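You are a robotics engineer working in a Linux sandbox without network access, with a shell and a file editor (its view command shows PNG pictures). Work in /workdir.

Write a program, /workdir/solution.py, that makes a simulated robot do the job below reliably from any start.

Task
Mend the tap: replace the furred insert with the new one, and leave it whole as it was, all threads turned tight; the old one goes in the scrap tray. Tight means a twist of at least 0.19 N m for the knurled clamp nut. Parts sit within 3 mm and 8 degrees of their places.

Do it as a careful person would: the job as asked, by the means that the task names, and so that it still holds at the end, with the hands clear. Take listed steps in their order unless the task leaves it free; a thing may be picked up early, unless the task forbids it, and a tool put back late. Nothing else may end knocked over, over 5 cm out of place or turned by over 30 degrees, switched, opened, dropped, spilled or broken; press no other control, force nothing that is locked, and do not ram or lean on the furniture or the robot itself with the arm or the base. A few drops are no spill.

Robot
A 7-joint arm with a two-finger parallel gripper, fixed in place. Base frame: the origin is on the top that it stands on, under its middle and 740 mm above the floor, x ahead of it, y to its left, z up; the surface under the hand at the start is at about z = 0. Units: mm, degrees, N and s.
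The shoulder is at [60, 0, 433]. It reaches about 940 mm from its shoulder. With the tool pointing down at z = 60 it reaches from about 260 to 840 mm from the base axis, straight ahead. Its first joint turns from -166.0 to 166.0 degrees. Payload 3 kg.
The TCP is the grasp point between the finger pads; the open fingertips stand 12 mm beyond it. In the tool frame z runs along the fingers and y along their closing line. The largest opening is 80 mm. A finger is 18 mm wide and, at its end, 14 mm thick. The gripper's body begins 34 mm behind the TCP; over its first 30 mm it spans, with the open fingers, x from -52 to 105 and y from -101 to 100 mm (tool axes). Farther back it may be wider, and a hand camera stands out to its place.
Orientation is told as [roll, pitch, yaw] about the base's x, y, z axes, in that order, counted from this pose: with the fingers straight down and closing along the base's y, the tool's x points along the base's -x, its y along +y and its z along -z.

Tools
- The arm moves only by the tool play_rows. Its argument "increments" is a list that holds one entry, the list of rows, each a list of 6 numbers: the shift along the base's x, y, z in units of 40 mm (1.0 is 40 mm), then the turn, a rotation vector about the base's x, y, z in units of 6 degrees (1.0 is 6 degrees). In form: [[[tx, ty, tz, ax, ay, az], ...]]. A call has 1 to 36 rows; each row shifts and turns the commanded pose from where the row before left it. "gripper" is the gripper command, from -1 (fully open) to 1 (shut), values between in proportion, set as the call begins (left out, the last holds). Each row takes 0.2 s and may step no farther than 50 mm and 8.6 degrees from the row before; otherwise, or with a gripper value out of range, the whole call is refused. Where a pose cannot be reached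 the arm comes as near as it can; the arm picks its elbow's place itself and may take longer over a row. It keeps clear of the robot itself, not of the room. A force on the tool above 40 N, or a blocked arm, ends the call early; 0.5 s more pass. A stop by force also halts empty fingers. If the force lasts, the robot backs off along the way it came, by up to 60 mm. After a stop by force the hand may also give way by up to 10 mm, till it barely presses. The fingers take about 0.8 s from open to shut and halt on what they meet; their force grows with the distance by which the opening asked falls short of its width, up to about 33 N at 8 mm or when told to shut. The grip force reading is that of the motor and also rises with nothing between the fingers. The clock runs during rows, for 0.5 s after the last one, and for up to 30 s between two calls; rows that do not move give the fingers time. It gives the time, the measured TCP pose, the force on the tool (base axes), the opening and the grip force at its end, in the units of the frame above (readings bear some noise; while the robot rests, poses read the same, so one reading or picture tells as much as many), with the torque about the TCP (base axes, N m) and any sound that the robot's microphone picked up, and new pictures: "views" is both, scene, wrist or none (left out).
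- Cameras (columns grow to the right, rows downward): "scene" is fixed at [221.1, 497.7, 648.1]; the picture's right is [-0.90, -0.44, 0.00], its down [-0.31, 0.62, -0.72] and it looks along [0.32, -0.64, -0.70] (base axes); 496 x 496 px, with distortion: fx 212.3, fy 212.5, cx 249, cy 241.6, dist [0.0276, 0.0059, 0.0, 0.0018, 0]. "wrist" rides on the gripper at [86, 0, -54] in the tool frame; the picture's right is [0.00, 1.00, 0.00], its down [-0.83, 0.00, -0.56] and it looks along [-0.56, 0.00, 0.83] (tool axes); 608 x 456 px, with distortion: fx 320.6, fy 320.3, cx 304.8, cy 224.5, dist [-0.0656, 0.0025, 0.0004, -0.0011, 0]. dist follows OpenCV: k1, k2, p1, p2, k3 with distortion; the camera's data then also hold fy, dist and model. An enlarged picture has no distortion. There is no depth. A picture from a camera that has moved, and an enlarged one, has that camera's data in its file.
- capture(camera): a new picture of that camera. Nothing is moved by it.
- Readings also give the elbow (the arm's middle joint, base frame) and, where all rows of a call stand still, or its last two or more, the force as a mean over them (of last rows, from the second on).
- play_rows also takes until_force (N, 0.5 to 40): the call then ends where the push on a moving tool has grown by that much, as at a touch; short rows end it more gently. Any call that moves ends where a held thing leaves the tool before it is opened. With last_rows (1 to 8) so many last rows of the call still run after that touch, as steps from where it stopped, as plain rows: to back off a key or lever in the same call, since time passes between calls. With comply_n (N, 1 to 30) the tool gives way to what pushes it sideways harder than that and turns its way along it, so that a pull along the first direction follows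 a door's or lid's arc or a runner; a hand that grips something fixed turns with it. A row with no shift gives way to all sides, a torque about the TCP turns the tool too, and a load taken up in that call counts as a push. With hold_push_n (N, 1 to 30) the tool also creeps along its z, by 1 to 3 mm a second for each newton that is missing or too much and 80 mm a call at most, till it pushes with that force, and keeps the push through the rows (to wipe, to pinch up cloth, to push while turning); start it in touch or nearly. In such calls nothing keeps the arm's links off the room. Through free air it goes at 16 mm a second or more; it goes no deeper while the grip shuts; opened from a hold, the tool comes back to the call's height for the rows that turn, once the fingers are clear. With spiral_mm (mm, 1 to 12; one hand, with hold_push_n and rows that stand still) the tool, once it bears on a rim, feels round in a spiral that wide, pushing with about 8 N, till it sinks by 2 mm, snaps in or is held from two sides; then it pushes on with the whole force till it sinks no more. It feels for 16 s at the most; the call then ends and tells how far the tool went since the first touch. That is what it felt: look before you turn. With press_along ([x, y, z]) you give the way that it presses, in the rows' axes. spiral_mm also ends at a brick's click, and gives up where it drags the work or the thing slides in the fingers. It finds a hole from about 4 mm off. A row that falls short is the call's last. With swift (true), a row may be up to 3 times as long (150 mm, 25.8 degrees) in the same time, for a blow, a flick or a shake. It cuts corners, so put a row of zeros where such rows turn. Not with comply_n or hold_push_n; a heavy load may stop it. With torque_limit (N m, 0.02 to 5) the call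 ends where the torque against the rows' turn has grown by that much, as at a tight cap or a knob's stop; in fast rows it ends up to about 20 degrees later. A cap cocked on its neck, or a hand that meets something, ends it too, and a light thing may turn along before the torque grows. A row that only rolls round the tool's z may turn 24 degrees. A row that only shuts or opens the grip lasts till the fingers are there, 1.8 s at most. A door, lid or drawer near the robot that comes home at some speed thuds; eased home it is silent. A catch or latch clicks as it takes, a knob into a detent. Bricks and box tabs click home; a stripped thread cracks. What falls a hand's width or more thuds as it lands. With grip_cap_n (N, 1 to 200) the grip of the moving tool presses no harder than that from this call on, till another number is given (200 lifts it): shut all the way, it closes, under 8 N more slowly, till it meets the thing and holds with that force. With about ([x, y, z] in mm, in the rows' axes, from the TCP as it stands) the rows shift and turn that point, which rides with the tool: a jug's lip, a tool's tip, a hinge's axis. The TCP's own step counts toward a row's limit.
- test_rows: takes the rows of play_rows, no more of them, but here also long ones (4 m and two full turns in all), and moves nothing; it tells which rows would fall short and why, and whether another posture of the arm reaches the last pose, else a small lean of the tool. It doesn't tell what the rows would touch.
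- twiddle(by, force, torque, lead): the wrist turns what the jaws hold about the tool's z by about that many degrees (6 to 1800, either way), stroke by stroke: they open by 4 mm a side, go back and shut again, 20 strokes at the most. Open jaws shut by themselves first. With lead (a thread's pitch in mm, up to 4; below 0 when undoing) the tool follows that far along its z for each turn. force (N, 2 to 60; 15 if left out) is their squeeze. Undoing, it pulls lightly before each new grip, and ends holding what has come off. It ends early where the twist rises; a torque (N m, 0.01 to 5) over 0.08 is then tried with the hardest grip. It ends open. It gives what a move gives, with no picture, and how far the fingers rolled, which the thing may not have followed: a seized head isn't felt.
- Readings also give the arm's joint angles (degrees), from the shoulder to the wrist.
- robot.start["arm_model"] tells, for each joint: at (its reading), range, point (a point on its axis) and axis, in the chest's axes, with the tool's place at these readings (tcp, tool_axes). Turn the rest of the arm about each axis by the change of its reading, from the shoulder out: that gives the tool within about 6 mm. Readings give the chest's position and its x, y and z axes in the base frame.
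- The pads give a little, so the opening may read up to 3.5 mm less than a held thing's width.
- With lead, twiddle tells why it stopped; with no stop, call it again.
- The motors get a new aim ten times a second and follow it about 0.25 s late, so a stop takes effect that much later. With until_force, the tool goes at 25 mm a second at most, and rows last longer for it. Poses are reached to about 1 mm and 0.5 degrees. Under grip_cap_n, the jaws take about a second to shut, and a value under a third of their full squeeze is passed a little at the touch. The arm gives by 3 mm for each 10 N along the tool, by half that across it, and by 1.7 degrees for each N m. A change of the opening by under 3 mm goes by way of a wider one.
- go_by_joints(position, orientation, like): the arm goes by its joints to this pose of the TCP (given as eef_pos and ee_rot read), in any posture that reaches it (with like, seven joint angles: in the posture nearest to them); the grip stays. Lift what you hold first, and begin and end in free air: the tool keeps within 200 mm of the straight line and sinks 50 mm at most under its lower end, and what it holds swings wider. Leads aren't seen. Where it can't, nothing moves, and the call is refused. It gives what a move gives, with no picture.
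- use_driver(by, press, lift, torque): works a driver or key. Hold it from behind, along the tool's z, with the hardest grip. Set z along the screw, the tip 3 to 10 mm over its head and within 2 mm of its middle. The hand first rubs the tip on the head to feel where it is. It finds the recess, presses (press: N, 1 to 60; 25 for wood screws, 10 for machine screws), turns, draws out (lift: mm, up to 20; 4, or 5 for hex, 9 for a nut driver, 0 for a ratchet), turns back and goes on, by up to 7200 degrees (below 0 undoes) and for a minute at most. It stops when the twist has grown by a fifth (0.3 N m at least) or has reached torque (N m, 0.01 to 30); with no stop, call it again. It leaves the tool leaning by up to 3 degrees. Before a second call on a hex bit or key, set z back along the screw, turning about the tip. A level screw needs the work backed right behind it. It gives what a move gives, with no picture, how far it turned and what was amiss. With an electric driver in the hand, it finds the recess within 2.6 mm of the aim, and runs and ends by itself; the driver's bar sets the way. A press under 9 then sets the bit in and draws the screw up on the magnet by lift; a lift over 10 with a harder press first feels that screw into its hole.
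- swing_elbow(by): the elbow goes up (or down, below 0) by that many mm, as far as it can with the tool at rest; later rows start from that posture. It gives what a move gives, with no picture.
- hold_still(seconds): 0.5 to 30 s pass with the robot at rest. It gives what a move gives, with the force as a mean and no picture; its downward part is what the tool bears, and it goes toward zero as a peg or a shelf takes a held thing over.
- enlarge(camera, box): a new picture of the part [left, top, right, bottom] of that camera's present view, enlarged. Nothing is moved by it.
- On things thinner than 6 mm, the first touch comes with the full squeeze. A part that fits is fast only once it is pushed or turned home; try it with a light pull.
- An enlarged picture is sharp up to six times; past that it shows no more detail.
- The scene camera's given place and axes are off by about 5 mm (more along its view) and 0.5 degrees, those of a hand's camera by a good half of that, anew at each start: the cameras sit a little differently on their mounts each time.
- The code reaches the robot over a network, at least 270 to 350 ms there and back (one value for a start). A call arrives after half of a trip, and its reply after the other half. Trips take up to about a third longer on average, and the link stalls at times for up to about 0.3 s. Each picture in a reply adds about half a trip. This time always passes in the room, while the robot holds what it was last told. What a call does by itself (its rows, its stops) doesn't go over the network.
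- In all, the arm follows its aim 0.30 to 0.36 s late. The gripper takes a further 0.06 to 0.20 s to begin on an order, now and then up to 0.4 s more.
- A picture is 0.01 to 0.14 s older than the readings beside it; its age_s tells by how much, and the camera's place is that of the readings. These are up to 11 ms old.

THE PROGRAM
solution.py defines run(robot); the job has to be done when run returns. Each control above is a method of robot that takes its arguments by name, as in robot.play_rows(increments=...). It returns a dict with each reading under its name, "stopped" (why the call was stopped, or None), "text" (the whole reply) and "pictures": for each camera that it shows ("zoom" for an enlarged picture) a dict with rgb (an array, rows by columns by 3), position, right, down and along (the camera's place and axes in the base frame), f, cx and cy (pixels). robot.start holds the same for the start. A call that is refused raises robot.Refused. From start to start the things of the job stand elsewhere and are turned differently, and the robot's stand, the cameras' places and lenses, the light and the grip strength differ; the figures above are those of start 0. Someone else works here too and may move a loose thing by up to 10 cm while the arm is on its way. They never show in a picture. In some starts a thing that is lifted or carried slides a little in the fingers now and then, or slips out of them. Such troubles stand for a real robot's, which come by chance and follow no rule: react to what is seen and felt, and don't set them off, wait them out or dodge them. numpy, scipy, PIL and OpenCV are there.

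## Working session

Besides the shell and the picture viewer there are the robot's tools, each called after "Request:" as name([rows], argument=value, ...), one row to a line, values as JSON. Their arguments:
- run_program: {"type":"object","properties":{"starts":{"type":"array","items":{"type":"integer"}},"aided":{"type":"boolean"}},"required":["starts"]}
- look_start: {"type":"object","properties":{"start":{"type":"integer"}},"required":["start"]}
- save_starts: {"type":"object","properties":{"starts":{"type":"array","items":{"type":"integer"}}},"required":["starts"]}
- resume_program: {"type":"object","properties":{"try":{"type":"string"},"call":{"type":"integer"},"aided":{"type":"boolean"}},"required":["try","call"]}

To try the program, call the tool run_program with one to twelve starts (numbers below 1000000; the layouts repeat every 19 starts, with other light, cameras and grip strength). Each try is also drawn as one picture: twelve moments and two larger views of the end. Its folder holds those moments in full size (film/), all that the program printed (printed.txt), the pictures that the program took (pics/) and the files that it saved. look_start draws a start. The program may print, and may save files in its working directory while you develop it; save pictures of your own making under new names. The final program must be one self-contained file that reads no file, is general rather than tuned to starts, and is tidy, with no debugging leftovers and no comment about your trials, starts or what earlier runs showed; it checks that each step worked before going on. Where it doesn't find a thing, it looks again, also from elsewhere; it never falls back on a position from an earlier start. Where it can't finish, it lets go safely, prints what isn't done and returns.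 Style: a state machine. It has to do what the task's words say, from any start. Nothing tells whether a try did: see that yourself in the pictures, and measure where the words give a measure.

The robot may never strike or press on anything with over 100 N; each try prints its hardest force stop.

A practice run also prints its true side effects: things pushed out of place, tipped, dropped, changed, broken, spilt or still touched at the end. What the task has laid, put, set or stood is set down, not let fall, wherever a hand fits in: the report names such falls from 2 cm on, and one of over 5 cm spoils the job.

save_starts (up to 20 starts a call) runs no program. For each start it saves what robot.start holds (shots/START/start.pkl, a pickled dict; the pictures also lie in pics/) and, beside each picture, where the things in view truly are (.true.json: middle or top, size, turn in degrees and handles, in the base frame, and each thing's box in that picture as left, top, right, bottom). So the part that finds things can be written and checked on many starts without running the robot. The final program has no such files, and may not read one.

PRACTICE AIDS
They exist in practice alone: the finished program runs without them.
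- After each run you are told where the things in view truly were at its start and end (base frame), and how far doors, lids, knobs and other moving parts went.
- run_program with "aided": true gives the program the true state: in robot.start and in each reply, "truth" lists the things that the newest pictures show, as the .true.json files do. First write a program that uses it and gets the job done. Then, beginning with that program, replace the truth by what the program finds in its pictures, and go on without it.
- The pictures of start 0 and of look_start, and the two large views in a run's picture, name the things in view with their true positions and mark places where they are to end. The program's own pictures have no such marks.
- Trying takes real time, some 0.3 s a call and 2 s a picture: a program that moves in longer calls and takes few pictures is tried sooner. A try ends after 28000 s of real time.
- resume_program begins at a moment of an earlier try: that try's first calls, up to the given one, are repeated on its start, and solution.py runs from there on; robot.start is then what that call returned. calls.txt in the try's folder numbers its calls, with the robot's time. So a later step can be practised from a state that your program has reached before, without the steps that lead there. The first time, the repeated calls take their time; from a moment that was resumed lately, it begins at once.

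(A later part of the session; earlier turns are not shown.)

Request:
run_program(starts=[0,1,2,3,4,5,6,7,8,9], aided=true)

```text
start 0: the program ran to its end; ended at 42 s after 30 calls; force stops 0; side effects: none; picture: runs/017_start0/film.png
truly, at the start (base frame, mm): new insert middle [592.0, 452.0, 14.0], turned -59.0 degrees; tap shroud middle [426.0, 253.0, 121.0], turned 45.0 degrees; heat stop ring middle [425.0, 253.0, 160.0], turned 45.0 degrees; tap lever middle [452.0, 279.0, 176.0], turned 45.0 degrees; scrap tray top [695.0, 272.0, 4.0], turned -80.0 degrees; leaflet middle [484.0, 585.0, 133.0], turned 37.0 degrees
truly, at the end (base frame, mm): new insert middle [592.0, 452.0, 14.0], turned -59.0 degrees; tap shroud middle [426.0, 253.0, 121.0], turned 45.0 degrees; heat stop ring middle [425.0, 253.0, 160.0], turned 45.0 degrees; tap lever middle [452.0, 279.0, 176.0], turned 45.0 degrees; scrap tray top [695.0, 272.0, 4.0], turned -80.0 degrees; scrap tray middle [695.0, 272.0, 13.0], turned -80.0 degrees; leaflet middle [484.0, 585.0, 133.0], turned 37.0 degrees
go t 2.4 p [250.7, 354.4, 450.6] r [0.1, -0.2, 61.7] F [-0.7, 0.1, -0.3] M [0.01, 0.01, 0.03] w 80.3 ff 0.1 j7 3.2  []
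roll t 4.4 p [250.7, 353.4, 450.0] r [-0.1, 0.0, -28.7] F [0.2, 0.5, -0.9] M [-0.03, 0.0, -0.01] w 80.3 ff 0.0 j7 87.5  []
roll t 6.9 p [251.0, 353.4, 450.0] r [0.0, 0.1, 62.0] F [-0.5, 1.0, -0.3] M [0.03, 0.04, 0.0] w 80.3 ff 0.1 j7 2.7  []
roll t 9.6 p [250.8, 353.5, 449.8] r [0.1, 0.2, 151.8] F [0.1, 0.5, 0.1] M [0.0, -0.01, -0.01] w 80.3 ff 0.0 j7 -80.6  []
roll t 12.3 p [250.7, 353.2, 449.5] r [0.0, 0.0, -118.3] F [0.4, -0.2, 0.4] M [0.0, -0.02, 0.01] w 80.3 ff 0.1 j7 -161.8  []
roll t 15.0 p [251.0, 354.1, 449.9] r [0.0, -0.1, 151.5] F [-0.3, -0.1, 0.0] M [0.01, 0.03, -0.01] w 80.3 ff 0.1 j7 -79.9  []
roll t 16.9 p [250.8, 353.6, 449.3] r [0.0, -0.1, 61.3] F [-0.1, 0.6, -0.1] M [0.0, 0.01, 0.01] w 80.3 ff 0.0 j7 3.6  []
go t 19.1 p [426.4, 254.0, 431.4] r [0.1, -0.2, 34.5] F [0.3, -0.2, -0.6] M [-0.02, -0.02, 0.01] w 80.3 ff 0.1 j7 6.2  []
roll t 21.0 p [426.4, 253.5, 431.1] r [0.2, -0.1, -55.6] F [0.1, 0.5, 0.2] M [0.02, -0.02, 0.01] w 80.3 ff 0.0 j7 92.9  []
roll t 23.7 p [426.6, 253.4, 431.1] r [-0.2, 0.1, 35.0] F [0.1, -0.1, -0.1] M [0.01, 0.02, 0.0] w 80.3 ff 0.1 j7 5.7  []
roll t 26.4 p [426.7, 253.2, 430.8] r [0.1, 0.0, 124.8] F [0.0, 0.1, 0.3] M [0.0, -0.02, -0.02] w 80.3 ff 0.1 j7 -80.3  []
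roll t 29.1 p [426.6, 253.1, 430.7] r [0.1, 0.2, -145.1] F [0.5, 0.4, 0.0] M [-0.04, 0.01, 0.0] w 80.3 ff 0.0 j7 -163.3  []
go t 31.8 p [425.1, 253.4, 259.7] r [0.1, 0.1, -145.4] F [-0.2, -0.3, -0.4] M [0.02, 0.0, -0.01] w 80.3 ff 0.1 j7 -180.0  []
roll t 34.5 p [426.0, 253.1, 260.5] r [0.3, 0.2, 124.5] F [-0.3, 0.3, 0.6] M [-0.01, 0.02, 0.02] w 80.3 ff 0.1 j7 -89.9  []
roll t 38.0 p [426.5, 253.0, 260.1] r [0.2, 0.0, 34.3] F [0.6, -0.3, -0.9] M [0.05, 0.01, 0.0] w 80.3 ff 0.2 j7 -0.4  []
roll t 40.8 p [426.1, 252.6, 259.5] r [0.0, 0.1, -55.5] F [0.2, 0.1, 1.0] M [0.02, 0.0, 0.0] w 80.3 ff 0.1 j7 89.6  []
[80.6, 0.3, -45.9, 147.9, 0.6, 31.9, 89.6]

start 1: the program ran to its end; ended at 44 s after 30 calls; force stops 0; side effects: none; picture: runs/017_start1/film.png
truly, at the start (base frame, mm): new insert middle [435.0, -280.0, 14.0], turned 18.0 degrees; tap shroud middle [383.0, -494.0, 121.0], turned 135.0 degrees; heat stop ring middle [383.0, -494.0, 160.0], turned 135.0 degrees; tap lever middle [357.0, -467.0, 176.0], turned 135.0 degrees; scrap tray top [309.0, -179.0, 4.0], turned -122.0 degrees
truly, at the end (base frame, mm): new insert middle [435.0, -280.0, 14.0], turned 18.0 degrees; tap shroud middle [383.0, -494.0, 121.0], turned 135.0 degrees; heat stop ring middle [383.0, -494.0, 160.0], turned 135.0 degrees; tap lever middle [357.0, -467.0, 176.0], turned 135.0 degrees; scrap tray top [309.0, -179.0, 4.0], turned -122.0 degrees; leaflet middle [48.0, -539.0, 133.0], turned 126.0 degrees; scrap tray middle [309.0, -179.0, 13.0], turned -122.0 degrees
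go t 2.0 p [394.7, -282.5, 449.6] r [0.0, -0.1, -40.3] F [-0.2, 0.5, -0.3] M [0.01, -0.01, 0.0] w 79.9 ff 0.1 j7 10.3  []
roll t 4.0 p [395.0, -282.2, 450.2] r [0.1, -0.2, -130.6] F [1.0, 0.1, 0.3] M [0.04, 0.02, 0.01] w 79.9 ff 0.0 j7 95.7  []
roll t 6.8 p [394.1, -282.7, 449.6] r [0.1, -0.1, -39.9] F [0.1, 0.1, 0.1] M [0.0, -0.01, 0.02] w 79.9 ff 0.0 j7 9.8  []
roll t 9.7 p [394.6, -283.5, 450.3] r [0.2, -0.1, 50.0] F [0.1, -0.3, -0.3] M [0.0, 0.0, -0.01] w 79.9 ff 0.1 j7 -73.3  []
roll t 12.6 p [393.3, -283.2, 450.1] r [0.2, 0.1, 140.1] F [0.2, 1.4, 0.1] M [-0.02, 0.03, -0.03] w 79.9 ff 0.1 j7 -152.3  []
roll t 15.6 p [393.8, -282.9, 450.3] r [0.2, 0.1, 49.2] F [0.1, -0.3, 1.0] M [0.01, -0.02, -0.01] w 79.9 ff 0.0 j7 -72.7  []
roll t 17.5 p [394.1, -282.6, 449.8] r [0.2, 0.0, -40.5] F [-0.3, -0.5, 0.0] M [0.01, 0.03, 0.03] w 79.9 ff 0.1 j7 10.2  []
go t 19.7 p [384.2, -493.1, 428.9] r [0.1, 0.0, -56.6] F [0.1, -0.5, 1.2] M [0.03, 0.03, -0.01] w 79.9 ff 0.1 j7 -5.4  []
roll t 21.9 p [383.0, -493.9, 430.0] r [0.0, -0.1, -146.8] F [-0.2, 0.3, -0.4] M [0.0, -0.01, 0.01] w 79.9 ff 0.1 j7 82.6  []
roll t 24.8 p [383.3, -493.4, 429.6] r [0.0, 0.1, -56.6] F [-0.2, 0.1, 0.1] M [-0.01, -0.01, 0.01] w 79.9 ff 0.0 j7 -5.4  []
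roll t 27.6 p [382.8, -493.7, 429.9] r [0.1, 0.2, 33.3] F [-0.5, -0.5, -0.2] M [-0.02, -0.02, 0.01] w 79.9 ff 0.1 j7 -93.9  []
roll t 30.4 p [382.9, -494.2, 430.3] r [0.1, 0.1, 123.4] F [0.2, 0.1, 0.3] M [0.01, -0.01, -0.01] w 79.9 ff 0.1 j7 -183.2  []
go t 33.2 p [383.0, -492.6, 258.1] r [0.1, 0.0, 123.1] F [-0.4, -0.1, -0.3] M [-0.02, -0.02, -0.01] w 79.9 ff 0.0 j7 -189.7  []
roll t 36.1 p [382.9, -494.0, 260.9] r [-0.1, -0.1, 33.1] F [-0.2, 0.4, -0.3] M [0.01, 0.01, 0.06] w 79.9 ff 0.0 j7 -106.6  []
roll t 39.9 p [382.2, -494.0, 260.0] r [0.2, 0.0, -57.3] F [0.0, 0.6, -0.2] M [0.02, 0.0, 0.0] w 79.9 ff 0.1 j7 -25.4  []
roll t 42.7 p [383.1, -493.7, 260.5] r [0.1, -0.1, -147.2] F [-0.3, 0.5, 0.6] M [0.0, -0.02, 0.0] w 79.9 ff 0.0 j7 56.9  []
[5.7, 47.4, -69.1, 114.7, 53.6, 58.5, 56.9]

start 2: the program ran to its end; ended at 42 s after 30 calls; force stops 0; side effects: none; picture: runs/017_start2/film.png
truly, at the start (base frame, mm): new insert middle [335.0, 77.0, 14.0], turned -111.0 degrees; tap shroud middle [570.0, -78.0, 121.0], turned 180.0 degrees; heat stop ring middle [570.0, -78.0, 160.0], turned -180.0 degrees; tap lever middle [533.0, -78.0, 176.0], turned 180.0 degrees; scrap tray top [260.0, -108.0, 4.0], turned 180.0 degrees
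truly, at the end (base frame, mm): new insert middle [335.0, 77.0, 14.0], turned -111.0 degrees; tap shroud middle [570.0, -78.0, 121.0], turned 180.0 degrees; heat stop ring middle [570.0, -78.0, 160.0], turned -180.0 degrees; tap lever middle [533.0, -78.0, 176.0], turned 180.0 degrees; scrap tray top [260.0, -108.0, 4.0], turned 180.0 degrees; leaflet middle [327.0, -308.0, 133.0], turned 177.0 degrees; scrap tray middle [260.0, -108.0, 13.0], turned 180.0 degrees
go t 1.7 p [441.9, 53.5, 450.0] r [0.0, 0.0, 7.7] F [-0.3, 0.6, -0.3] M [0.02, 0.0, 0.03] w 80.0 ff 0.0 j7 0.6  []
roll t 3.6 p [441.8, 53.4, 450.5] r [-0.1, -0.1, -82.6] F [-0.4, -0.9, 0.7] M [0.03, -0.01, -0.01] w 80.0 ff 0.0 j7 83.4  []
roll t 6.4 p [441.2, 52.2, 449.8] r [0.0, -0.1, 8.3] F [0.8, -1.1, 0.4] M [-0.02, 0.01, -0.01] w 80.0 ff 0.0 j7 -0.2  []
roll t 9.1 p [441.5, 53.3, 449.3] r [0.2, 0.0, 98.1] F [0.3, 0.1, 1.1] M [0.02, 0.03, 0.03] w 80.0 ff 0.2 j7 -82.6  []
roll t 11.8 p [442.5, 54.1, 450.2] r [0.2, 0.1, -171.7] F [-0.2, 1.0, -0.9] M [0.01, -0.02, 0.02] w 80.0 ff 0.0 j7 -163.5  []
roll t 14.6 p [441.1, 53.4, 449.9] r [0.2, 0.0, 97.7] F [0.2, 0.2, 0.9] M [0.01, -0.04, 0.0] w 80.0 ff 0.1 j7 -82.2  []
roll t 16.5 p [442.0, 53.4, 450.2] r [0.1, -0.1, 7.5] F [-0.2, 0.1, 0.7] M [0.02, 0.0, 0.01] w 80.0 ff 0.1 j7 0.3  []
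go t 18.6 p [570.7, -78.8, 429.5] r [-0.2, 0.0, -8.5] F [0.3, 0.3, 0.2] M [-0.01, 0.03, -0.04] w 80.0 ff 0.1 j7 0.5  []
roll t 20.5 p [570.4, -78.3, 430.5] r [-0.1, -0.1, -98.9] F [-0.1, 0.4, 0.5] M [0.01, 0.01, 0.01] w 80.0 ff 0.1 j7 90.7  []
roll t 23.2 p [570.4, -77.8, 430.1] r [0.0, 0.1, -8.4] F [-0.3, 0.4, -0.4] M [0.0, 0.0, 0.0] w 80.0 ff 0.1 j7 0.3  []
roll t 26.0 p [569.5, -77.5, 430.1] r [0.1, 0.1, 81.5] F [-0.3, 0.0, 0.3] M [-0.01, 0.06, 0.0] w 80.0 ff 0.1 j7 -89.2  []
roll t 28.8 p [569.2, -77.8, 429.7] r [0.0, 0.2, 171.6] F [0.4, -0.2, 0.5] M [0.03, -0.04, 0.0] w 80.0 ff 0.1 j7 -179.0  []
go t 31.5 p [569.2, -75.6, 261.4] r [0.1, 0.1, 171.3] F [-0.7, -0.4, -0.1] M [-0.05, -0.03, 0.0] w 80.0 ff 0.0 j7 -182.4  []
roll t 34.3 p [570.4, -77.6, 260.3] r [0.1, 0.0, 81.1] F [-0.6, 0.4, 0.1] M [0.0, -0.02, 0.01] w 80.0 ff 0.1 j7 -95.3  []
roll t 37.9 p [569.1, -77.7, 259.8] r [0.1, -0.1, -8.9] F [0.5, -0.1, 0.7] M [0.0, -0.02, 0.03] w 80.0 ff 0.1 j7 -9.0  []
roll t 40.7 p [570.1, -78.0, 260.2] r [-0.1, -0.1, -98.8] F [0.0, -1.1, -1.2] M [-0.01, -0.03, 0.04] w 80.0 ff 0.1 j7 76.1  []
[42.3, 15.9, -50.2, 133.4, 19.8, 38.1, 76.1]

start 3: the program ran to its end; ended at 43 s after 30 calls; force stops 0; side effects: none; picture: runs/017_start3/film.png
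truly, at the start (base frame, mm): new insert middle [653.0, 414.0, 14.0], turned 62.0 degrees; tap shroud middle [355.0, 324.0, 121.0], turned 45.0 degrees; tap lever middle [381.0, 350.0, 176.0], turned 45.0 degrees; scrap tray top [553.0, 564.0, 4.0], turned 45.0 degrees
truly, at the end (base frame, mm): new insert middle [653.0, 414.0, 14.0], turned 62.0 degrees; tap shroud middle [355.0, 324.0, 121.0], turned 45.0 degrees; heat stop ring middle [355.0, 324.0, 160.0], turned 45.0 degrees; tap lever middle [381.0, 350.0, 176.0], turned 45.0 degrees; scrap tray top [553.0, 564.0, 4.0], turned 45.0 degrees; scrap tray middle [553.0, 564.0, 13.0], turned 45.0 degrees; leaflet middle [357.0, 695.0, 133.0], turned 63.0 degrees
go t 1.6 p [502.2, 203.0, 450.7] r [0.0, -0.1, 24.7] F [-0.6, 0.3, 0.4] M [-0.01, -0.03, 0.01] w 80.0 ff 0.0 j7 -0.2  []
roll t 3.6 p [502.0, 202.6, 450.4] r [0.0, -0.3, -65.5] F [0.4, -1.1, -0.2] M [-0.02, -0.01, 0.0] w 80.0 ff 0.0 j7 88.8  []
roll t 6.4 p [502.3, 203.3, 450.2] r [0.2, -0.1, 25.0] F [-0.6, -0.3, 0.4] M [0.0, 0.02, 0.02] w 80.0 ff 0.1 j7 -0.8  []
roll t 9.2 p [502.0, 203.4, 450.2] r [0.3, -0.1, 114.8] F [0.2, 0.2, 0.0] M [0.01, 0.02, -0.02] w 80.0 ff 0.0 j7 -89.5  []
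roll t 12.0 p [501.5, 202.7, 450.0] r [-0.1, 0.1, -155.0] F [-0.2, 0.5, -0.3] M [-0.01, -0.01, -0.01] w 80.0 ff 0.1 j7 -178.6  []
roll t 14.9 p [502.8, 202.6, 449.8] r [0.0, 0.0, 114.6] F [0.8, 0.5, 0.5] M [0.0, -0.01, 0.0] w 80.0 ff 0.1 j7 -89.5  []
roll t 16.9 p [502.2, 203.4, 450.6] r [-0.1, -0.1, 24.4] F [1.0, 0.1, 0.4] M [-0.01, 0.03, -0.02] w 80.0 ff 0.0 j7 0.2  []
go t 19.1 p [355.5, 323.1, 430.0] r [0.1, 0.1, 47.7] F [-0.7, 0.5, -0.2] M [0.02, 0.0, 0.0] w 80.0 ff 0.0 j7 -3.7  []
roll t 21.1 p [355.1, 324.0, 430.2] r [0.1, 0.0, -42.5] F [0.5, -0.3, 0.3] M [-0.02, -0.02, 0.02] w 80.0 ff 0.2 j7 82.4  []
roll t 23.9 p [355.1, 324.3, 430.1] r [0.1, 0.1, 47.9] F [0.2, 0.3, 0.2] M [0.01, 0.01, 0.0] w 80.0 ff 0.1 j7 -4.0  []
roll t 26.6 p [354.9, 324.1, 430.1] r [0.1, 0.1, 138.1] F [0.5, -0.1, 0.0] M [-0.02, 0.05, -0.03] w 80.0 ff 0.1 j7 -90.7  []
roll t 29.3 p [355.0, 324.3, 430.1] r [0.1, 0.2, -132.0] F [0.2, -0.7, 0.1] M [0.01, 0.0, 0.03] w 80.0 ff 0.1 j7 -176.8  []
go t 32.1 p [354.7, 322.0, 260.8] r [0.1, 0.1, -132.4] F [0.4, -0.3, -0.8] M [0.04, -0.04, 0.01] w 80.0 ff 0.1 j7 -179.5  []
roll t 35.1 p [354.9, 323.2, 259.5] r [0.0, 0.0, 137.5] F [0.0, -0.8, -0.1] M [0.0, 0.01, -0.02] w 80.0 ff 0.0 j7 -89.6  []
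roll t 39.0 p [354.9, 323.2, 260.6] r [-0.2, 0.0, 47.7] F [0.4, 0.1, -0.1] M [-0.02, 0.0, -0.02] w 80.0 ff 0.0 j7 0.4  []
roll t 41.8 p [354.9, 323.5, 260.1] r [0.0, -0.2, -42.7] F [0.2, 0.7, 0.5] M [0.04, 0.04, 0.03] w 80.0 ff 0.2 j7 90.8  []
[50.0, -0.9, -2.4, 149.2, -0.5, 31.7, 90.8]

start 4: the program ran to its end; ended at 43 s after 30 calls; force stops 0; side effects: none; picture: runs/017_start4/film.png
truly, at the start (base frame, mm): new insert middle [332.0, -108.0, 14.0], turned -124.0 degrees; tap shroud middle [419.0, -458.0, 121.0], turned 135.0 degrees; tap lever middle [393.0, -432.0, 176.0], turned 135.0 degrees; scrap tray top [419.0, -254.0, 4.0], turned 82.0 degrees
truly, at the end (base frame, mm): new insert middle [332.0, -108.0, 14.0], turned -124.0 degrees; tap shroud middle [419.0, -458.0, 121.0], turned 135.0 degrees; heat stop ring middle [419.0, -458.0, 160.0], turned 135.0 degrees; tap lever middle [393.0, -432.0, 176.0], turned 135.0 degrees; scrap tray top [419.0, -254.0, 4.0], turned 82.0 degrees; scrap tray middle [419.0, -254.0, 13.0], turned 82.0 degrees
go t 2.5 p [308.9, -383.0, 449.9] r [-0.1, -0.1, -57.2] F [0.5, 0.8, 0.3] M [0.0, -0.02, -0.02] w 80.1 ff 0.1 j7 -0.9  []
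roll t 4.4 p [308.7, -383.3, 450.4] r [0.0, 0.2, -147.4] F [-0.2, -0.2, -0.3] M [-0.02, -0.02, 0.0] w 80.1 ff 0.0 j7 86.2  []
roll t 7.2 p [308.4, -383.9, 450.0] r [0.1, 0.1, -56.6] F [-0.8, 0.1, 0.4] M [0.01, 0.01, -0.01] w 80.1 ff 0.0 j7 -1.8  []
roll t 10.0 p [308.3, -383.8, 450.5] r [-0.2, 0.0, 33.2] F [-0.7, -0.8, -0.5] M [0.01, -0.04, -0.03] w 80.1 ff 0.1 j7 -89.1  []
roll t 12.7 p [308.7, -383.6, 450.3] r [0.0, 0.1, 123.4] F [0.4, 0.5, 0.1] M [-0.02, 0.01, -0.04] w 80.1 ff 0.1 j7 -176.6  []
roll t 15.6 p [308.4, -383.9, 449.9] r [0.1, 0.0, 32.7] F [0.7, -0.6, 0.2] M [-0.04, 0.02, 0.01] w 80.1 ff 0.1 j7 -88.8  []
roll t 17.6 p [308.8, -383.6, 449.8] r [0.1, -0.1, -57.3] F [0.2, 0.6, 0.2] M [0.03, 0.01, 0.02] w 80.1 ff 0.1 j7 -1.4  []
go t 19.4 p [420.0, -457.3, 431.1] r [-0.1, 0.0, -52.0] F [0.2, -0.6, 0.2] M [0.03, 0.05, 0.0] w 80.1 ff 0.1 j7 0.9  []
roll t 21.3 p [418.8, -457.9, 430.7] r [0.1, 0.0, -142.1] F [0.1, 0.6, 0.1] M [0.01, 0.02, 0.03] w 80.1 ff 0.0 j7 90.4  []
roll t 24.1 p [418.9, -457.6, 429.5] r [0.2, 0.2, -51.5] F [-0.4, 0.3, -0.5] M [-0.01, 0.01, 0.01] w 80.1 ff 0.0 j7 -0.2  []
roll t 26.9 p [418.2, -458.2, 429.3] r [0.1, -0.1, 38.4] F [-0.8, 0.2, -0.3] M [0.01, 0.03, -0.01] w 80.1 ff 0.1 j7 -90.1  []
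roll t 29.7 p [418.6, -457.9, 430.2] r [0.0, 0.0, 128.2] F [-0.8, 0.2, -0.4] M [-0.01, 0.01, 0.0] w 80.1 ff 0.0 j7 -179.6  []
go t 32.5 p [418.6, -457.2, 260.6] r [0.0, -0.1, 127.9] F [0.6, -0.4, -0.7] M [0.0, 0.02, 0.0] w 80.1 ff 0.1 j7 -177.8  []
roll t 35.3 p [419.0, -457.8, 259.9] r [0.0, -0.2, 38.0] F [0.1, 0.4, 0.0] M [-0.02, 0.03, -0.03] w 80.1 ff 0.0 j7 -91.9  []
roll t 39.0 p [418.5, -458.2, 259.6] r [0.1, 0.1, -52.0] F [-0.1, 0.0, -0.2] M [-0.01, 0.01, 0.02] w 80.1 ff 0.0 j7 -6.7  []
roll t 41.8 p [418.4, -458.0, 259.8] r [0.2, 0.1, -142.2] F [0.0, 0.2, 0.0] M [-0.05, 0.0, 0.03] w 80.1 ff 0.0 j7 77.8  []
[-19.5, 22.6, -33.2, 120.0, 18.4, 42.1, 77.8]

start 5: the program ran to its end; ended at 46 s after 30 calls; force stops 0; side effects: none; picture: runs/017_start5/film.png
truly, at the start (base frame, mm): new insert middle [71.0, 600.0, 14.0], turned 70.0 degrees; tap shroud middle [143.0, 536.0, 121.0], turned 45.0 degrees; heat stop ring middle [143.0, 536.0, 160.0], turned 45.0 degrees; tap lever middle [169.0, 562.0, 176.0], turned 45.0 degrees; scrap tray top [341.0, 776.0, 4.0], turned 45.0 degrees
truly, at the end (base frame, mm): new insert middle [71.0, 600.0, 14.0], turned 70.0 degrees; tap shroud middle [143.0, 536.0, 121.0], turned 45.0 degrees; heat stop ring middle [143.0, 536.0, 160.0], turned 45.0 degrees; tap lever middle [169.0, 562.0, 176.0], turned 45.0 degrees; scrap tray top [341.0, 776.0, 4.0], turned 45.0 degrees; scrap tray middle [341.0, 776.0, 13.0], turned 45.0 degrees; leaflet middle [180.0, 902.0, 133.0], turned 51.0 degrees
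go t 3.7 p [-118.4, 526.6, 449.1] r [0.2, 0.0, 108.8] F [0.2, -0.4, 0.5] M [0.0, -0.02, 0.03] w 80.0 ff 0.1 j7 -0.3  []
roll t 5.8 p [-118.5, 526.4, 449.3] r [0.1, -0.2, 18.5] F [0.0, 0.1, 0.3] M [0.04, -0.04, -0.01] w 80.0 ff 0.0 j7 90.3  []
roll t 8.6 p [-118.4, 526.3, 449.8] r [0.2, 0.0, 109.0] F [0.0, -0.4, -0.3] M [0.01, 0.02, -0.01] w 80.0 ff 0.1 j7 -0.4  []
roll t 11.4 p [-118.6, 526.3, 449.5] r [0.0, -0.1, -161.0] F [0.8, 0.3, -0.2] M [0.0, -0.01, -0.01] w 80.0 ff 0.0 j7 -90.2  []
roll t 14.2 p [-118.8, 526.3, 450.3] r [-0.1, 0.0, -70.9] F [0.8, -0.9, 0.5] M [0.01, -0.01, 0.02] w 80.0 ff 0.0 j7 -180.3  []
roll t 17.0 p [-118.8, 526.3, 449.3] r [0.0, 0.0, -161.4] F [0.4, 0.1, 0.1] M [-0.02, -0.01, -0.01] w 80.0 ff 0.0 j7 -89.8  []
roll t 19.1 p [-118.7, 526.3, 449.2] r [0.0, -0.1, 108.6] F [0.3, -0.3, 0.3] M [-0.03, 0.04, -0.01] w 80.0 ff 0.0 j7 0.3  []
go t 21.5 p [143.2, 535.7, 430.2] r [0.2, 0.0, 81.4] F [0.9, -0.2, -0.3] M [0.0, 0.02, 0.03] w 80.0 ff 0.0 j7 -0.4  []
roll t 23.6 p [142.5, 536.0, 428.9] r [0.0, -0.2, -8.8] F [-0.8, -0.1, -0.9] M [0.02, -0.02, -0.03] w 80.0 ff 0.1 j7 90.2  []
roll t 26.3 p [143.5, 536.3, 429.6] r [0.2, 0.0, 81.5] F [-0.1, 0.0, -0.4] M [-0.04, -0.01, -0.03] w 80.0 ff 0.0 j7 -0.6  []
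roll t 29.4 p [142.3, 536.4, 428.8] r [0.3, 0.0, 171.1] F [-0.4, -0.5, 0.6] M [0.0, 0.0, 0.0] w 80.0 ff 0.1 j7 -89.9  []
roll t 32.2 p [143.0, 536.4, 429.4] r [0.2, 0.1, -98.6] F [-0.8, -0.2, 1.0] M [0.03, -0.01, -0.01] w 80.0 ff 0.1 j7 -180.2  []
go t 35.1 p [141.3, 536.9, 260.1] r [0.2, 0.0, -98.8] F [0.0, -0.2, -0.8] M [-0.01, 0.02, 0.02] w 80.0 ff 0.1 j7 -177.7  []
roll t 38.1 p [142.3, 535.9, 259.5] r [0.2, -0.1, 171.0] F [-0.5, -0.9, 0.6] M [0.0, -0.01, 0.0] w 80.0 ff 0.0 j7 -90.9  []
roll t 41.8 p [142.6, 535.7, 259.4] r [0.1, -0.1, 81.2] F [-0.5, -0.2, -0.1] M [0.0, 0.0, 0.02] w 80.0 ff 0.1 j7 -4.2  []
roll t 44.7 p [143.5, 536.4, 259.4] r [0.2, -0.2, -9.0] F [0.2, 0.0, -0.9] M [-0.02, 0.0, -0.01] w 80.0 ff 0.0 j7 82.8  []
[107.5, 15.3, -26.2, 128.6, 10.7, 37.9, 82.8]

start 6: the program ran to its end; ended at 45 s after 30 calls; force stops 0; side effects: none; picture: runs/017_start6/film.png
truly, at the start (base frame, mm): new insert middle [431.0, -175.0, 14.0], turned 51.0 degrees; tap shroud middle [454.0, -423.0, 121.0], turned 135.0 degrees; heat stop ring middle [454.0, -423.0, 160.0], turned 135.0 degrees; tap lever middle [428.0, -397.0, 176.0], turned 135.0 degrees; scrap tray top [214.0, -225.0, 4.0], turned 135.0 degrees; leaflet middle [85.0, -428.0, 133.0], turned 154.0 degrees
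truly, at the end (base frame, mm): new insert middle [431.0, -175.0, 14.0], turned 51.0 degrees; tap shroud middle [454.0, -423.0, 121.0], turned 135.0 degrees; heat stop ring middle [454.0, -423.0, 160.0], turned 135.0 degrees; tap lever middle [428.0, -397.0, 176.0], turned 135.0 degrees; scrap tray top [214.0, -225.0, 4.0], turned 135.0 degrees; scrap tray middle [214.0, -225.0, 13.0], turned 135.0 degrees; leaflet middle [85.0, -428.0, 133.0], turned 154.0 degrees
go t 2.9 p [177.6, -511.5, 450.4] r [-0.1, -0.2, -77.3] F [-0.2, 0.1, 0.0] M [0.0, 0.01, -0.01] w 80.2 ff 0.1 j7 0.5  []
roll t 5.0 p [177.3, -510.9, 450.9] r [0.1, -0.1, -167.2] F [0.7, -0.4, -0.2] M [-0.03, 0.0, 0.0] w 80.2 ff 0.0 j7 90.3  []
roll t 7.8 p [177.6, -510.6, 449.9] r [0.2, 0.0, -76.7] F [-0.3, 0.7, -0.5] M [0.0, 0.0, 0.0] w 80.2 ff 0.1 j7 -0.1  []
roll t 10.7 p [177.7, -511.4, 450.0] r [0.0, -0.1, 13.4] F [0.4, 0.9, 0.1] M [-0.02, -0.01, 0.0] w 80.2 ff 0.1 j7 -89.6  []
roll t 13.5 p [177.7, -511.6, 449.8] r [-0.1, 0.0, 103.2] F [-0.6, -0.7, 0.2] M [0.0, -0.01, -0.01] w 80.2 ff 0.1 j7 -179.1  []
roll t 16.3 p [177.7, -511.6, 450.4] r [0.0, -0.1, 12.7] F [-0.1, 0.1, -0.7] M [0.02, 0.01, -0.01] w 80.2 ff 0.0 j7 -88.7  []
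roll t 18.3 p [176.6, -511.2, 450.5] r [0.0, -0.1, -77.4] F [0.5, 0.1, 0.3] M [-0.02, 0.02, 0.0] w 80.2 ff 0.1 j7 1.4  []
go t 20.9 p [454.9, -422.3, 429.5] r [-0.1, -0.1, -46.9] F [-0.4, -0.7, 0.8] M [0.0, -0.01, 0.0] w 80.2 ff 0.0 j7 0.0  []
roll t 22.9 p [454.3, -423.1, 430.7] r [0.1, -0.1, -137.2] F [-0.4, 0.2, 0.9] M [0.0, -0.01, 0.0] w 80.2 ff 0.0 j7 89.7  []
roll t 25.7 p [453.6, -423.2, 430.8] r [0.3, 0.1, -46.8] F [0.0, -0.3, -1.0] M [0.03, 0.0, -0.02] w 80.2 ff 0.0 j7 -0.8  []
roll t 28.5 p [454.8, -422.8, 430.4] r [0.1, 0.0, 43.4] F [-0.2, 1.2, 0.0] M [0.0, 0.03, -0.01] w 80.2 ff 0.0 j7 -90.6  []
roll t 31.3 p [453.5, -423.9, 430.1] r [0.0, 0.0, 133.2] F [-0.7, 0.4, 0.6] M [0.01, 0.02, -0.05] w 80.2 ff 0.1 j7 -180.3  []
go t 34.1 p [452.8, -423.7, 260.3] r [0.0, 0.0, 133.0] F [0.8, -0.2, -0.4] M [-0.03, 0.0, -0.04] w 80.2 ff 0.1 j7 -180.3  []
roll t 36.9 p [454.0, -423.0, 260.4] r [0.0, -0.1, 42.9] F [-0.8, 0.1, 0.5] M [-0.04, 0.04, 0.02] w 80.2 ff 0.1 j7 -94.5  []
roll t 40.7 p [453.6, -422.7, 260.4] r [0.0, -0.1, -47.3] F [0.5, 0.0, 0.0] M [0.0, 0.02, -0.01] w 80.2 ff 0.0 j7 -9.1  []
roll t 43.4 p [454.2, -423.1, 260.9] r [0.0, -0.1, -137.2] F [0.3, -0.4, -0.4] M [-0.02, 0.01, 0.02] w 80.2 ff 0.0 j7 74.6  []
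[-7.1, 24.2, -40.8, 120.3, 22.9, 43.2, 74.6]

start 7: the program ran to its end; ended at 41 s after 30 calls; force stops 0; side effects: none; picture: runs/017_start7/film.png
truly, at the start (base frame, mm): new insert middle [343.0, 496.0, 14.0], turned -122.0 degrees; tap shroud middle [423.0, 383.0, 121.0], turned -135.0 degrees; heat stop ring middle [423.0, 383.0, 160.0], turned -135.0 degrees; tap lever middle [397.0, 357.0, 176.0], turned -135.0 degrees; scrap tray top [225.0, 143.0, 4.0], turned -135.0 degrees; leaflet middle [454.0, -43.0, 133.0], turned -140.0 degrees
truly, at the end (base frame, mm): new insert middle [343.0, 496.0, 14.0], turned -122.0 degrees; tap shroud middle [423.0, 383.0, 121.0], turned -135.0 degrees; heat stop ring middle [423.0, 383.0, 160.0], turned -135.0 degrees; tap lever middle [397.0, 357.0, 176.0], turned -135.0 degrees; scrap tray top [225.0, 143.0, 4.0], turned -135.0 degrees; scrap tray middle [225.0, 143.0, 13.0], turned -135.0 degrees
go t 1.4 p [397.9, 140.7, 450.6] r [0.0, 0.0, 22.7] F [0.2, -1.1, -0.2] M [0.04, 0.03, -0.02] w 79.9 ff 0.1 j7 0.6  []
roll t 3.3 p [398.1, 140.8, 450.1] r [0.0, -0.1, -67.8] F [-0.2, -0.5, -1.3] M [-0.03, -0.03, 0.01] w 79.9 ff 0.1 j7 81.8  []
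roll t 5.9 p [397.9, 140.6, 448.8] r [0.1, 0.1, 23.0] F [-0.7, 0.4, 1.0] M [0.0, -0.01, -0.03] w 79.9 ff 0.0 j7 0.3  []
roll t 8.5 p [398.0, 140.7, 449.9] r [0.1, 0.1, 113.0] F [-0.2, 0.3, 0.4] M [-0.02, 0.0, -0.03] w 79.9 ff 0.0 j7 -81.1  []
roll t 11.1 p [397.7, 140.5, 449.6] r [0.1, 0.2, -157.2] F [0.2, 0.1, -0.2] M [-0.01, 0.01, -0.03] w 79.9 ff 0.0 j7 -159.7  []
roll t 13.7 p [397.8, 140.6, 450.3] r [0.1, 0.1, 112.3] F [0.3, -0.1, -0.6] M [0.03, -0.01, -0.02] w 79.9 ff 0.0 j7 -80.5  []
roll t 15.6 p [397.9, 140.6, 450.1] r [0.1, 0.0, 22.3] F [-0.2, -0.4, -0.6] M [-0.01, -0.02, -0.03] w 79.9 ff 0.1 j7 0.5  []
go t 18.1 p [423.3, 383.2, 429.3] r [0.1, 0.1, 46.7] F [0.0, -0.1, -0.1] M [0.01, -0.01, 0.0] w 79.9 ff 0.0 j7 -0.8  []
roll t 20.0 p [422.7, 383.0, 429.7] r [0.1, -0.2, -43.7] F [-0.2, -0.4, -0.5] M [0.01, 0.01, 0.0] w 79.9 ff 0.0 j7 89.6  []
roll t 22.6 p [422.9, 383.0, 429.3] r [0.2, 0.0, 46.9] F [-0.1, -0.3, 0.1] M [-0.01, 0.0, -0.01] w 79.9 ff 0.1 j7 -1.1  []
roll t 25.4 p [422.9, 383.2, 429.7] r [0.0, 0.1, 137.0] F [0.0, 0.0, -1.3] M [-0.01, 0.01, 0.01] w 79.9 ff 0.0 j7 -90.9  []
roll t 28.0 p [423.0, 383.1, 429.3] r [0.0, 0.1, -133.1] F [-0.7, -0.1, 0.6] M [-0.03, -0.01, -0.04] w 79.9 ff 0.0 j7 -180.9  []
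go t 30.7 p [423.2, 382.6, 260.0] r [0.0, 0.1, -133.4] F [0.5, 0.0, 0.1] M [0.03, 0.02, 0.0] w 79.9 ff 0.0 j7 -178.6  []
roll t 33.4 p [423.1, 383.2, 259.8] r [0.1, 0.0, 136.2] F [0.8, -0.1, -0.8] M [0.02, 0.02, 0.01] w 79.9 ff 0.0 j7 -89.9  []
roll t 36.9 p [423.3, 383.0, 258.9] r [0.1, -0.1, 46.1] F [-0.2, 0.3, 0.0] M [0.0, -0.01, 0.01] w 79.9 ff 0.0 j7 -2.9  []
roll t 39.5 p [423.0, 382.8, 259.5] r [0.0, -0.2, -44.0] F [0.5, 0.0, 0.3] M [0.01, 0.02, -0.03] w 79.9 ff 0.0 j7 84.5  []
[71.6, 12.8, -24.7, 131.7, 8.6, 36.8, 84.5]

start 8: the program ran to its end; ended at 42 s after 30 calls; force stops 0; side effects: none; picture: runs/017_start8/film.png
truly, at the start (base frame, mm): new insert middle [244.0, 434.0, 14.0], turned 134.0 degrees; tap shroud middle [278.0, 620.0, 121.0], turned -90.0 degrees; heat stop ring middle [278.0, 620.0, 160.0], turned -90.0 degrees; tap lever middle [278.0, 583.0, 176.0], turned -90.0 degrees; scrap tray top [308.0, 310.0, 4.0], turned -90.0 degrees
truly, at the end (base frame, mm): new insert middle [244.0, 434.0, 14.0], turned 134.0 degrees; tap shroud middle [278.0, 620.0, 121.0], turned -90.0 degrees; heat stop ring middle [278.0, 620.0, 160.0], turned -90.0 degrees; tap lever middle [278.0, 583.0, 176.0], turned -90.0 degrees; scrap tray top [308.0, 310.0, 4.0], turned -90.0 degrees; scrap tray middle [308.0, 310.0, 13.0], turned -90.0 degrees
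go t 3.0 p [83.1, 389.4, 450.1] r [0.1, -0.1, 86.8] F [0.4, 0.3, -0.4] M [0.02, 0.02, -0.03] w 80.1 ff 0.1 j7 0.5  []
roll t 4.9 p [83.3, 389.5, 450.4] r [0.1, -0.2, -3.6] F [0.5, -0.1, 0.7] M [-0.01, -0.03, 0.03] w 80.1 ff 0.0 j7 84.4  []
roll t 7.5 p [83.3, 389.9, 450.3] r [0.1, 0.0, 87.0] F [0.5, 0.2, 0.0] M [0.0, 0.02, -0.04] w 80.1 ff 0.0 j7 0.7  []
roll t 10.2 p [83.3, 389.8, 450.3] r [0.2, 0.0, 177.0] F [-0.2, 0.2, 0.5] M [0.0, 0.0, -0.02] w 80.1 ff 0.1 j7 -82.6  []
roll t 12.8 p [83.0, 389.6, 450.2] r [0.2, 0.0, -93.0] F [0.3, -0.5, -0.3] M [0.0, -0.02, -0.01] w 80.1 ff 0.0 j7 -163.5  []
roll t 15.5 p [82.6, 390.9, 449.9] r [0.1, 0.0, 176.5] F [-0.3, 0.2, -0.2] M [0.0, -0.01, 0.03] w 80.1 ff 0.1 j7 -81.8  []
roll t 17.4 p [83.2, 389.9, 449.6] r [0.1, -0.1, 86.2] F [-0.3, -0.5, -0.7] M [-0.03, 0.03, 0.03] w 80.1 ff 0.0 j7 0.8  []
go t 19.9 p [278.2, 620.5, 431.5] r [-0.1, 0.2, 70.7] F [-0.3, 1.6, 0.0] M [-0.04, 0.0, -0.01] w 80.1 ff 0.0 j7 -2.6  []
roll t 21.8 p [278.6, 620.9, 430.3] r [-0.1, -0.1, -19.6] F [-0.1, -0.6, -0.8] M [0.01, -0.02, 0.0] w 80.1 ff 0.0 j7 85.9  []
roll t 24.5 p [277.6, 620.8, 430.6] r [-0.1, 0.0, 70.7] F [-1.1, -1.0, 0.3] M [0.02, 0.02, -0.02] w 80.1 ff 0.0 j7 -1.9  []
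roll t 27.1 p [278.2, 620.7, 430.4] r [-0.1, 0.2, 160.7] F [-0.2, 0.6, -0.1] M [0.0, -0.04, 0.01] w 80.1 ff 0.3 j7 -89.7  []
roll t 29.7 p [279.0, 619.7, 430.0] r [0.1, 0.0, -109.2] F [-1.0, 0.4, 0.8] M [-0.04, 0.01, -0.01] w 80.1 ff 0.0 j7 -177.7  []
go t 32.4 p [277.5, 619.5, 260.5] r [0.1, 0.0, -109.6] F [-0.2, 0.1, 0.0] M [0.01, 0.0, 0.0] w 80.1 ff 0.1 j7 -176.0  []
roll t 35.0 p [277.7, 620.7, 260.1] r [0.0, -0.3, 160.2] F [-0.4, -0.2, 0.3] M [-0.06, 0.01, 0.04] w 80.1 ff 0.0 j7 -92.2  []
roll t 38.4 p [277.6, 619.9, 260.1] r [0.1, 0.1, 70.2] F [0.3, 0.4, 0.1] M [0.01, -0.02, 0.03] w 80.1 ff 0.0 j7 -9.0  []
roll t 41.1 p [278.2, 620.0, 260.9] r [0.2, 0.0, -19.6] F [-1.3, 0.5, -0.6] M [0.03, -0.02, 0.04] w 80.1 ff 0.1 j7 73.1  []
[104.2, 36.9, -38.4, 101.2, 28.3, 51.7, 73.1]

start 9: the program ran to its end; ended at 43 s after 30 calls; force stops 0; side effects: none; picture: runs/017_start9/film.png
truly, at the start (base frame, mm): new insert middle [581.0, 458.0, 14.0], turned 153.0 degrees; tap shroud middle [284.0, 395.0, 121.0], turned 45.0 degrees; tap lever middle [310.0, 421.0, 176.0], turned 45.0 degrees; scrap tray top [482.0, 635.0, 4.0], turned 45.0 degrees
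truly, at the end (base frame, mm): new insert middle [581.0, 458.0, 14.0], turned 153.0 degrees; tap shroud middle [284.0, 395.0, 121.0], turned 45.0 degrees; heat stop ring middle [284.0, 394.0, 160.0], turned 45.0 degrees; tap lever middle [310.0, 421.0, 176.0], turned 45.0 degrees; scrap tray top [482.0, 635.0, 4.0], turned 45.0 degrees; leaflet middle [194.0, 684.0, 133.0], turned 59.0 degrees; scrap tray middle [482.0, 635.0, 13.0], turned 45.0 degrees
go t 1.7 p [484.6, 224.2, 450.1] r [0.0, 0.0, 28.0] F [-0.3, -0.1, -0.6] M [-0.01, -0.01, 0.0] w 80.1 ff 0.0 j7 -0.4  []
roll t 3.6 p [484.8, 224.0, 450.8] r [0.0, -0.2, -62.5] F [-0.3, 0.6, -0.3] M [0.0, -0.03, 0.03] w 80.1 ff 0.0 j7 88.6  []
roll t 6.5 p [484.8, 223.7, 449.7] r [0.2, 0.0, 28.3] F [0.4, 0.6, 0.3] M [0.0, 0.03, 0.01] w 80.1 ff 0.0 j7 -1.1  []
roll t 9.3 p [485.0, 224.0, 449.5] r [0.2, 0.0, 118.4] F [1.0, -0.2, 0.1] M [-0.01, 0.03, -0.01] w 80.1 ff 0.1 j7 -89.7  []
roll t 12.1 p [484.5, 224.7, 450.4] r [0.2, 0.1, -151.9] F [0.6, 0.4, -0.9] M [0.02, 0.0, -0.05] w 80.1 ff 0.1 j7 -177.2  []
roll t 14.8 p [485.2, 224.3, 450.1] r [0.2, 0.0, 117.5] F [-0.5, -0.2, 0.5] M [-0.03, 0.0, 0.01] w 80.1 ff 0.1 j7 -88.6  []
roll t 16.8 p [484.6, 224.2, 449.9] r [0.1, -0.1, 27.6] F [-0.2, -0.1, -0.8] M [-0.01, 0.0, 0.02] w 80.1 ff 0.1 j7 -0.4  []
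go t 19.2 p [284.7, 395.4, 429.3] r [-0.3, 0.2, 60.6] F [0.0, 0.5, -0.7] M [-0.02, 0.01, -0.01] w 80.1 ff 0.1 j7 -4.1  []
roll t 21.1 p [284.1, 395.6, 429.8] r [-0.1, -0.1, -29.7] F [-0.2, -0.1, -0.8] M [0.01, 0.01, -0.05] w 80.1 ff 0.1 j7 82.7  []
roll t 23.9 p [283.9, 395.1, 429.2] r [0.0, 0.1, 60.9] F [-1.0, 0.5, 0.4] M [0.02, -0.02, -0.02] w 80.1 ff 0.0 j7 -4.9  []
roll t 26.8 p [283.6, 395.3, 429.3] r [0.1, 0.1, 150.8] F [-0.3, -0.4, 0.8] M [0.01, 0.01, -0.01] w 80.1 ff 0.1 j7 -92.1  []
roll t 29.5 p [284.4, 395.2, 429.3] r [0.0, 0.2, -119.3] F [-0.5, -0.9, -0.2] M [0.01, 0.02, 0.01] w 80.1 ff 0.1 j7 -179.1  []
go t 32.3 p [283.2, 393.1, 259.5] r [0.0, 0.2, -119.7] F [-0.6, 0.0, -0.5] M [0.03, 0.01, 0.0] w 80.1 ff 0.0 j7 -179.9  []
roll t 35.1 p [283.6, 394.2, 259.3] r [0.2, 0.2, 150.3] F [0.8, 0.9, -0.3] M [-0.02, 0.01, 0.01] w 80.1 ff 0.0 j7 -89.6  []
roll t 38.7 p [284.1, 395.1, 259.5] r [-0.2, 0.0, 60.3] F [0.0, -0.2, -0.1] M [0.0, 0.0, 0.01] w 80.1 ff 0.1 j7 0.5  []
roll t 41.5 p [283.3, 395.1, 259.7] r [0.0, 0.2, -30.0] F [-1.3, 0.0, 0.8] M [-0.03, -0.02, -0.03] w 80.1 ff 0.0 j7 90.2  []
[61.5, 1.5, -1.0, 146.2, 0.3, 32.4, 90.2]
```

```bash
cd /workdir; sed -i '1a import builtins\ndef print(*a): builtins.print(*a,file=open("log.txt","a"))' solution.py; head -4 solution.py
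```

```text
import numpy as np, json, math
import builtins
def print(*a): builtins.print(*a,file=open("log.txt","a"))
from PIL import Image
```

Request:
run_program(starts=[10,11,12,13,14,15,16,17,18], aided=true)

```text
start 10: the program ran to its end; ended at 46 s after 30 calls; force stops 0; side effects: none; picture: runs/018_start10/film.png
truly, at the start (base frame, mm): new insert middle [512.0, 261.0, 14.0], turned -48.0 degrees; tap shroud middle [635.0, 171.0, 121.0], turned -135.0 degrees; heat stop ring middle [635.0, 171.0, 160.0], turned -135.0 degrees; tap lever middle [609.0, 145.0, 176.0], turned -135.0 degrees; scrap tray top [437.0, -69.0, 4.0], turned -135.0 degrees
truly, at the end (base frame, mm): new insert middle [512.0, 261.0, 14.0], turned -48.0 degrees; tap shroud middle [635.0, 171.0, 121.0], turned -135.0 degrees; heat stop ring middle [635.0, 171.0, 160.0], turned -135.0 degrees; tap lever middle [609.0, 145.0, 176.0], turned -135.0 degrees; scrap tray top [437.0, -69.0, 4.0], turned -135.0 degrees; scrap tray middle [437.0, -69.0, 13.0], turned -135.0 degrees; leaflet middle [662.0, -193.0, 133.0], turned -121.0 degrees

start 11: the program ran to its end; ended at 43 s after 30 calls; force stops 0; side effects: none; picture: runs/018_start11/film.png
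truly, at the start (base frame, mm): new insert middle [312.0, 557.0, 14.0], turned 147.0 degrees; tap shroud middle [143.0, 465.0, 121.0], turned 45.0 degrees; tap lever middle [169.0, 491.0, 176.0], turned 45.0 degrees; scrap tray top [341.0, 706.0, 4.0], turned 45.0 degrees
truly, at the end (base frame, mm): new insert middle [312.0, 557.0, 14.0], turned 147.0 degrees; tap shroud middle [143.0, 465.0, 121.0], turned 45.0 degrees; heat stop ring middle [143.0, 465.0, 160.0], turned 45.0 degrees; tap lever middle [169.0, 491.0, 176.0], turned 45.0 degrees; scrap tray top [341.0, 706.0, 4.0], turned 45.0 degrees; leaflet middle [105.0, 719.0, 133.0], turned 45.0 degrees; scrap tray middle [341.0, 706.0, 13.0], turned 45.0 degrees

start 12: the program ran to its end; ended at 43 s after 30 calls; force stops 0; side effects: none; picture: runs/018_start12/film.png
truly, at the start (base frame, mm): new insert middle [353.0, -294.0, 14.0], turned 79.0 degrees; tap shroud middle [419.0, -458.0, 121.0], turned 135.0 degrees; heat stop ring middle [419.0, -458.0, 160.0], turned 135.0 degrees; tap lever middle [393.0, -432.0, 176.0], turned 135.0 degrees; scrap tray top [178.0, -260.0, 4.0], turned 135.0 degrees; leaflet middle [-40.0, -384.0, 133.0], turned 149.0 degrees; scrap tray middle [178.0, -260.0, 13.0], turned 135.0 degrees
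truly, at the end (base frame, mm): new insert middle [353.0, -294.0, 14.0], turned 79.0 degrees; tap shroud middle [419.0, -458.0, 121.0], turned 135.0 degrees; heat stop ring middle [419.0, -458.0, 160.0], turned 135.0 degrees; tap lever middle [393.0, -432.0, 176.0], turned 135.0 degrees; scrap tray top [178.0, -260.0, 4.0], turned 135.0 degrees; scrap tray middle [178.0, -260.0, 13.0], turned 135.0 degrees

start 13: the program ran to its end; ended at 45 s after 30 calls; force stops 0; side effects: none; picture: runs/018_start13/film.png
truly, at the start (base frame, mm): new insert middle [103.0, 402.0, 14.0], turned 95.0 degrees; tap shroud middle [178.0, 620.0, 121.0], turned -90.0 degrees; tap lever middle [178.0, 583.0, 176.0], turned -90.0 degrees; scrap tray top [208.0, 310.0, 4.0], turned -90.0 degrees; leaflet middle [433.0, 353.0, 133.0], turned -92.0 degrees; scrap tray middle [208.0, 310.0, 13.0], turned -90.0 degrees
truly, at the end (base frame, mm): new insert middle [103.0, 402.0, 14.0], turned 95.0 degrees; tap shroud middle [178.0, 620.0, 121.0], turned -90.0 degrees; heat stop ring middle [178.0, 620.0, 160.0], turned -90.0 degrees; tap lever middle [178.0, 583.0, 176.0], turned -90.0 degrees; scrap tray top [208.0, 310.0, 4.0], turned -90.0 degrees; scrap tray middle [208.0, 310.0, 13.0], turned -90.0 degrees; leaflet middle [433.0, 353.0, 133.0], turned -92.0 degrees

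start 14: the program ran to its end; ended at 42 s after 30 calls; force stops 0; side effects: none; picture: runs/018_start14/film.png
truly, at the start (base frame, mm): new insert middle [587.0, 35.0, 14.0], turned 165.0 degrees; tap shroud middle [480.0, 178.0, 121.0], turned 0.0 degrees; tap lever middle [517.0, 178.0, 176.0], turned 0.0 degrees; scrap tray top [790.0, 208.0, 4.0], turned 0.0 degrees
truly, at the end (base frame, mm): new insert middle [587.0, 35.0, 14.0], turned 165.0 degrees; tap shroud middle [480.0, 178.0, 121.0], turned 0.0 degrees; heat stop ring middle [480.0, 178.0, 160.0], turned 0.0 degrees; tap lever middle [517.0, 178.0, 176.0], turned 0.0 degrees; scrap tray top [790.0, 208.0, 4.0], turned 0.0 degrees; scrap tray middle [790.0, 208.0, 13.0], turned 0.0 degrees

start 15: the program ran to its end; ended at 42 s after 30 calls; force stops 0; side effects: none; picture: runs/018_start15/film.png
truly, at the start (base frame, mm): new insert middle [404.0, 21.0, 14.0], turned 51.0 degrees; tap shroud middle [570.0, -78.0, 121.0], turned -180.0 degrees; tap lever middle [533.0, -78.0, 176.0], turned 180.0 degrees; scrap tray top [260.0, -108.0, 4.0], turned -180.0 degrees
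truly, at the end (base frame, mm): new insert middle [404.0, 21.0, 14.0], turned 51.0 degrees; tap shroud middle [570.0, -78.0, 121.0], turned -180.0 degrees; heat stop ring middle [570.0, -78.0, 160.0], turned -180.0 degrees; tap lever middle [533.0, -78.0, 176.0], turned 180.0 degrees; scrap tray top [260.0, -108.0, 4.0], turned -180.0 degrees; scrap tray middle [260.0, -108.0, 13.0], turned -180.0 degrees

start 16: the program ran to its end; ended at 46 s after 30 calls; force stops 0; side effects: none; picture: runs/018_start16/film.png
truly, at the start (base frame, mm): new insert middle [87.0, -455.0, 14.0], turned 22.0 degrees; tap shroud middle [72.0, -620.0, 121.0], turned 90.0 degrees; tap lever middle [72.0, -583.0, 176.0], turned 90.0 degrees; scrap tray top [42.0, -310.0, 4.0], turned 90.0 degrees; leaflet middle [-185.0, -433.0, 133.0], turned 95.0 degrees
truly, at the end (base frame, mm): new insert middle [87.0, -455.0, 14.0], turned 22.0 degrees; tap shroud middle [72.0, -620.0, 121.0], turned 90.0 degrees; heat stop ring middle [72.0, -620.0, 160.0], turned 90.0 degrees; tap lever middle [72.0, -583.0, 176.0], turned 90.0 degrees; scrap tray top [42.0, -310.0, 4.0], turned 90.0 degrees; leaflet middle [-185.0, -433.0, 133.0], turned 95.0 degrees; scrap tray middle [42.0, -310.0, 13.0], turned 90.0 degrees

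start 17: the program ran to its end; ended at 45 s after 30 calls; force stops 0; side effects: none; picture: runs/018_start17/film.png
truly, at the start (base frame, mm): new insert middle [526.0, -332.0, 14.0], turned -122.0 degrees; tap shroud middle [454.0, -423.0, 121.0], turned 135.0 degrees; heat stop ring middle [454.0, -423.0, 160.0], turned 135.0 degrees; tap lever middle [428.0, -397.0, 176.0], turned 135.0 degrees; scrap tray top [380.0, -192.0, 4.0], turned 148.0 degrees; leaflet middle [48.0, -472.0, 133.0], turned 141.0 degrees
truly, at the end (base frame, mm): new insert middle [526.0, -332.0, 14.0], turned -122.0 degrees; tap shroud middle [454.0, -423.0, 121.0], turned 135.0 degrees; heat stop ring middle [454.0, -423.0, 160.0], turned 135.0 degrees; tap lever middle [428.0, -397.0, 176.0], turned 135.0 degrees; scrap tray top [380.0, -192.0, 4.0], turned 148.0 degrees; scrap tray middle [380.0, -192.0, 13.0], turned 148.0 degrees; leaflet middle [48.0, -472.0, 133.0], turned 141.0 degrees

start 18: the program ran to its end; ended at 42 s after 30 calls; force stops 0; side effects: none; picture: runs/018_start18/film.png
truly, at the start (base frame, mm): new insert middle [311.0, 120.0, 14.0], turned 28.0 degrees; tap shroud middle [570.0, -78.0, 121.0], turned 180.0 degrees; heat stop ring middle [570.0, -78.0, 160.0], turned -180.0 degrees; tap lever middle [533.0, -78.0, 176.0], turned 180.0 degrees; scrap tray top [260.0, -108.0, 4.0], turned 180.0 degrees
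truly, at the end (base frame, mm): new insert middle [311.0, 120.0, 14.0], turned 28.0 degrees; tap shroud middle [570.0, -78.0, 121.0], turned 180.0 degrees; heat stop ring middle [570.0, -78.0, 160.0], turned -180.0 degrees; tap lever middle [533.0, -78.0, 176.0], turned 180.0 degrees; scrap tray top [260.0, -108.0, 4.0], turned 180.0 degrees; scrap tray middle [260.0, -108.0, 13.0], turned 180.0 degrees
```

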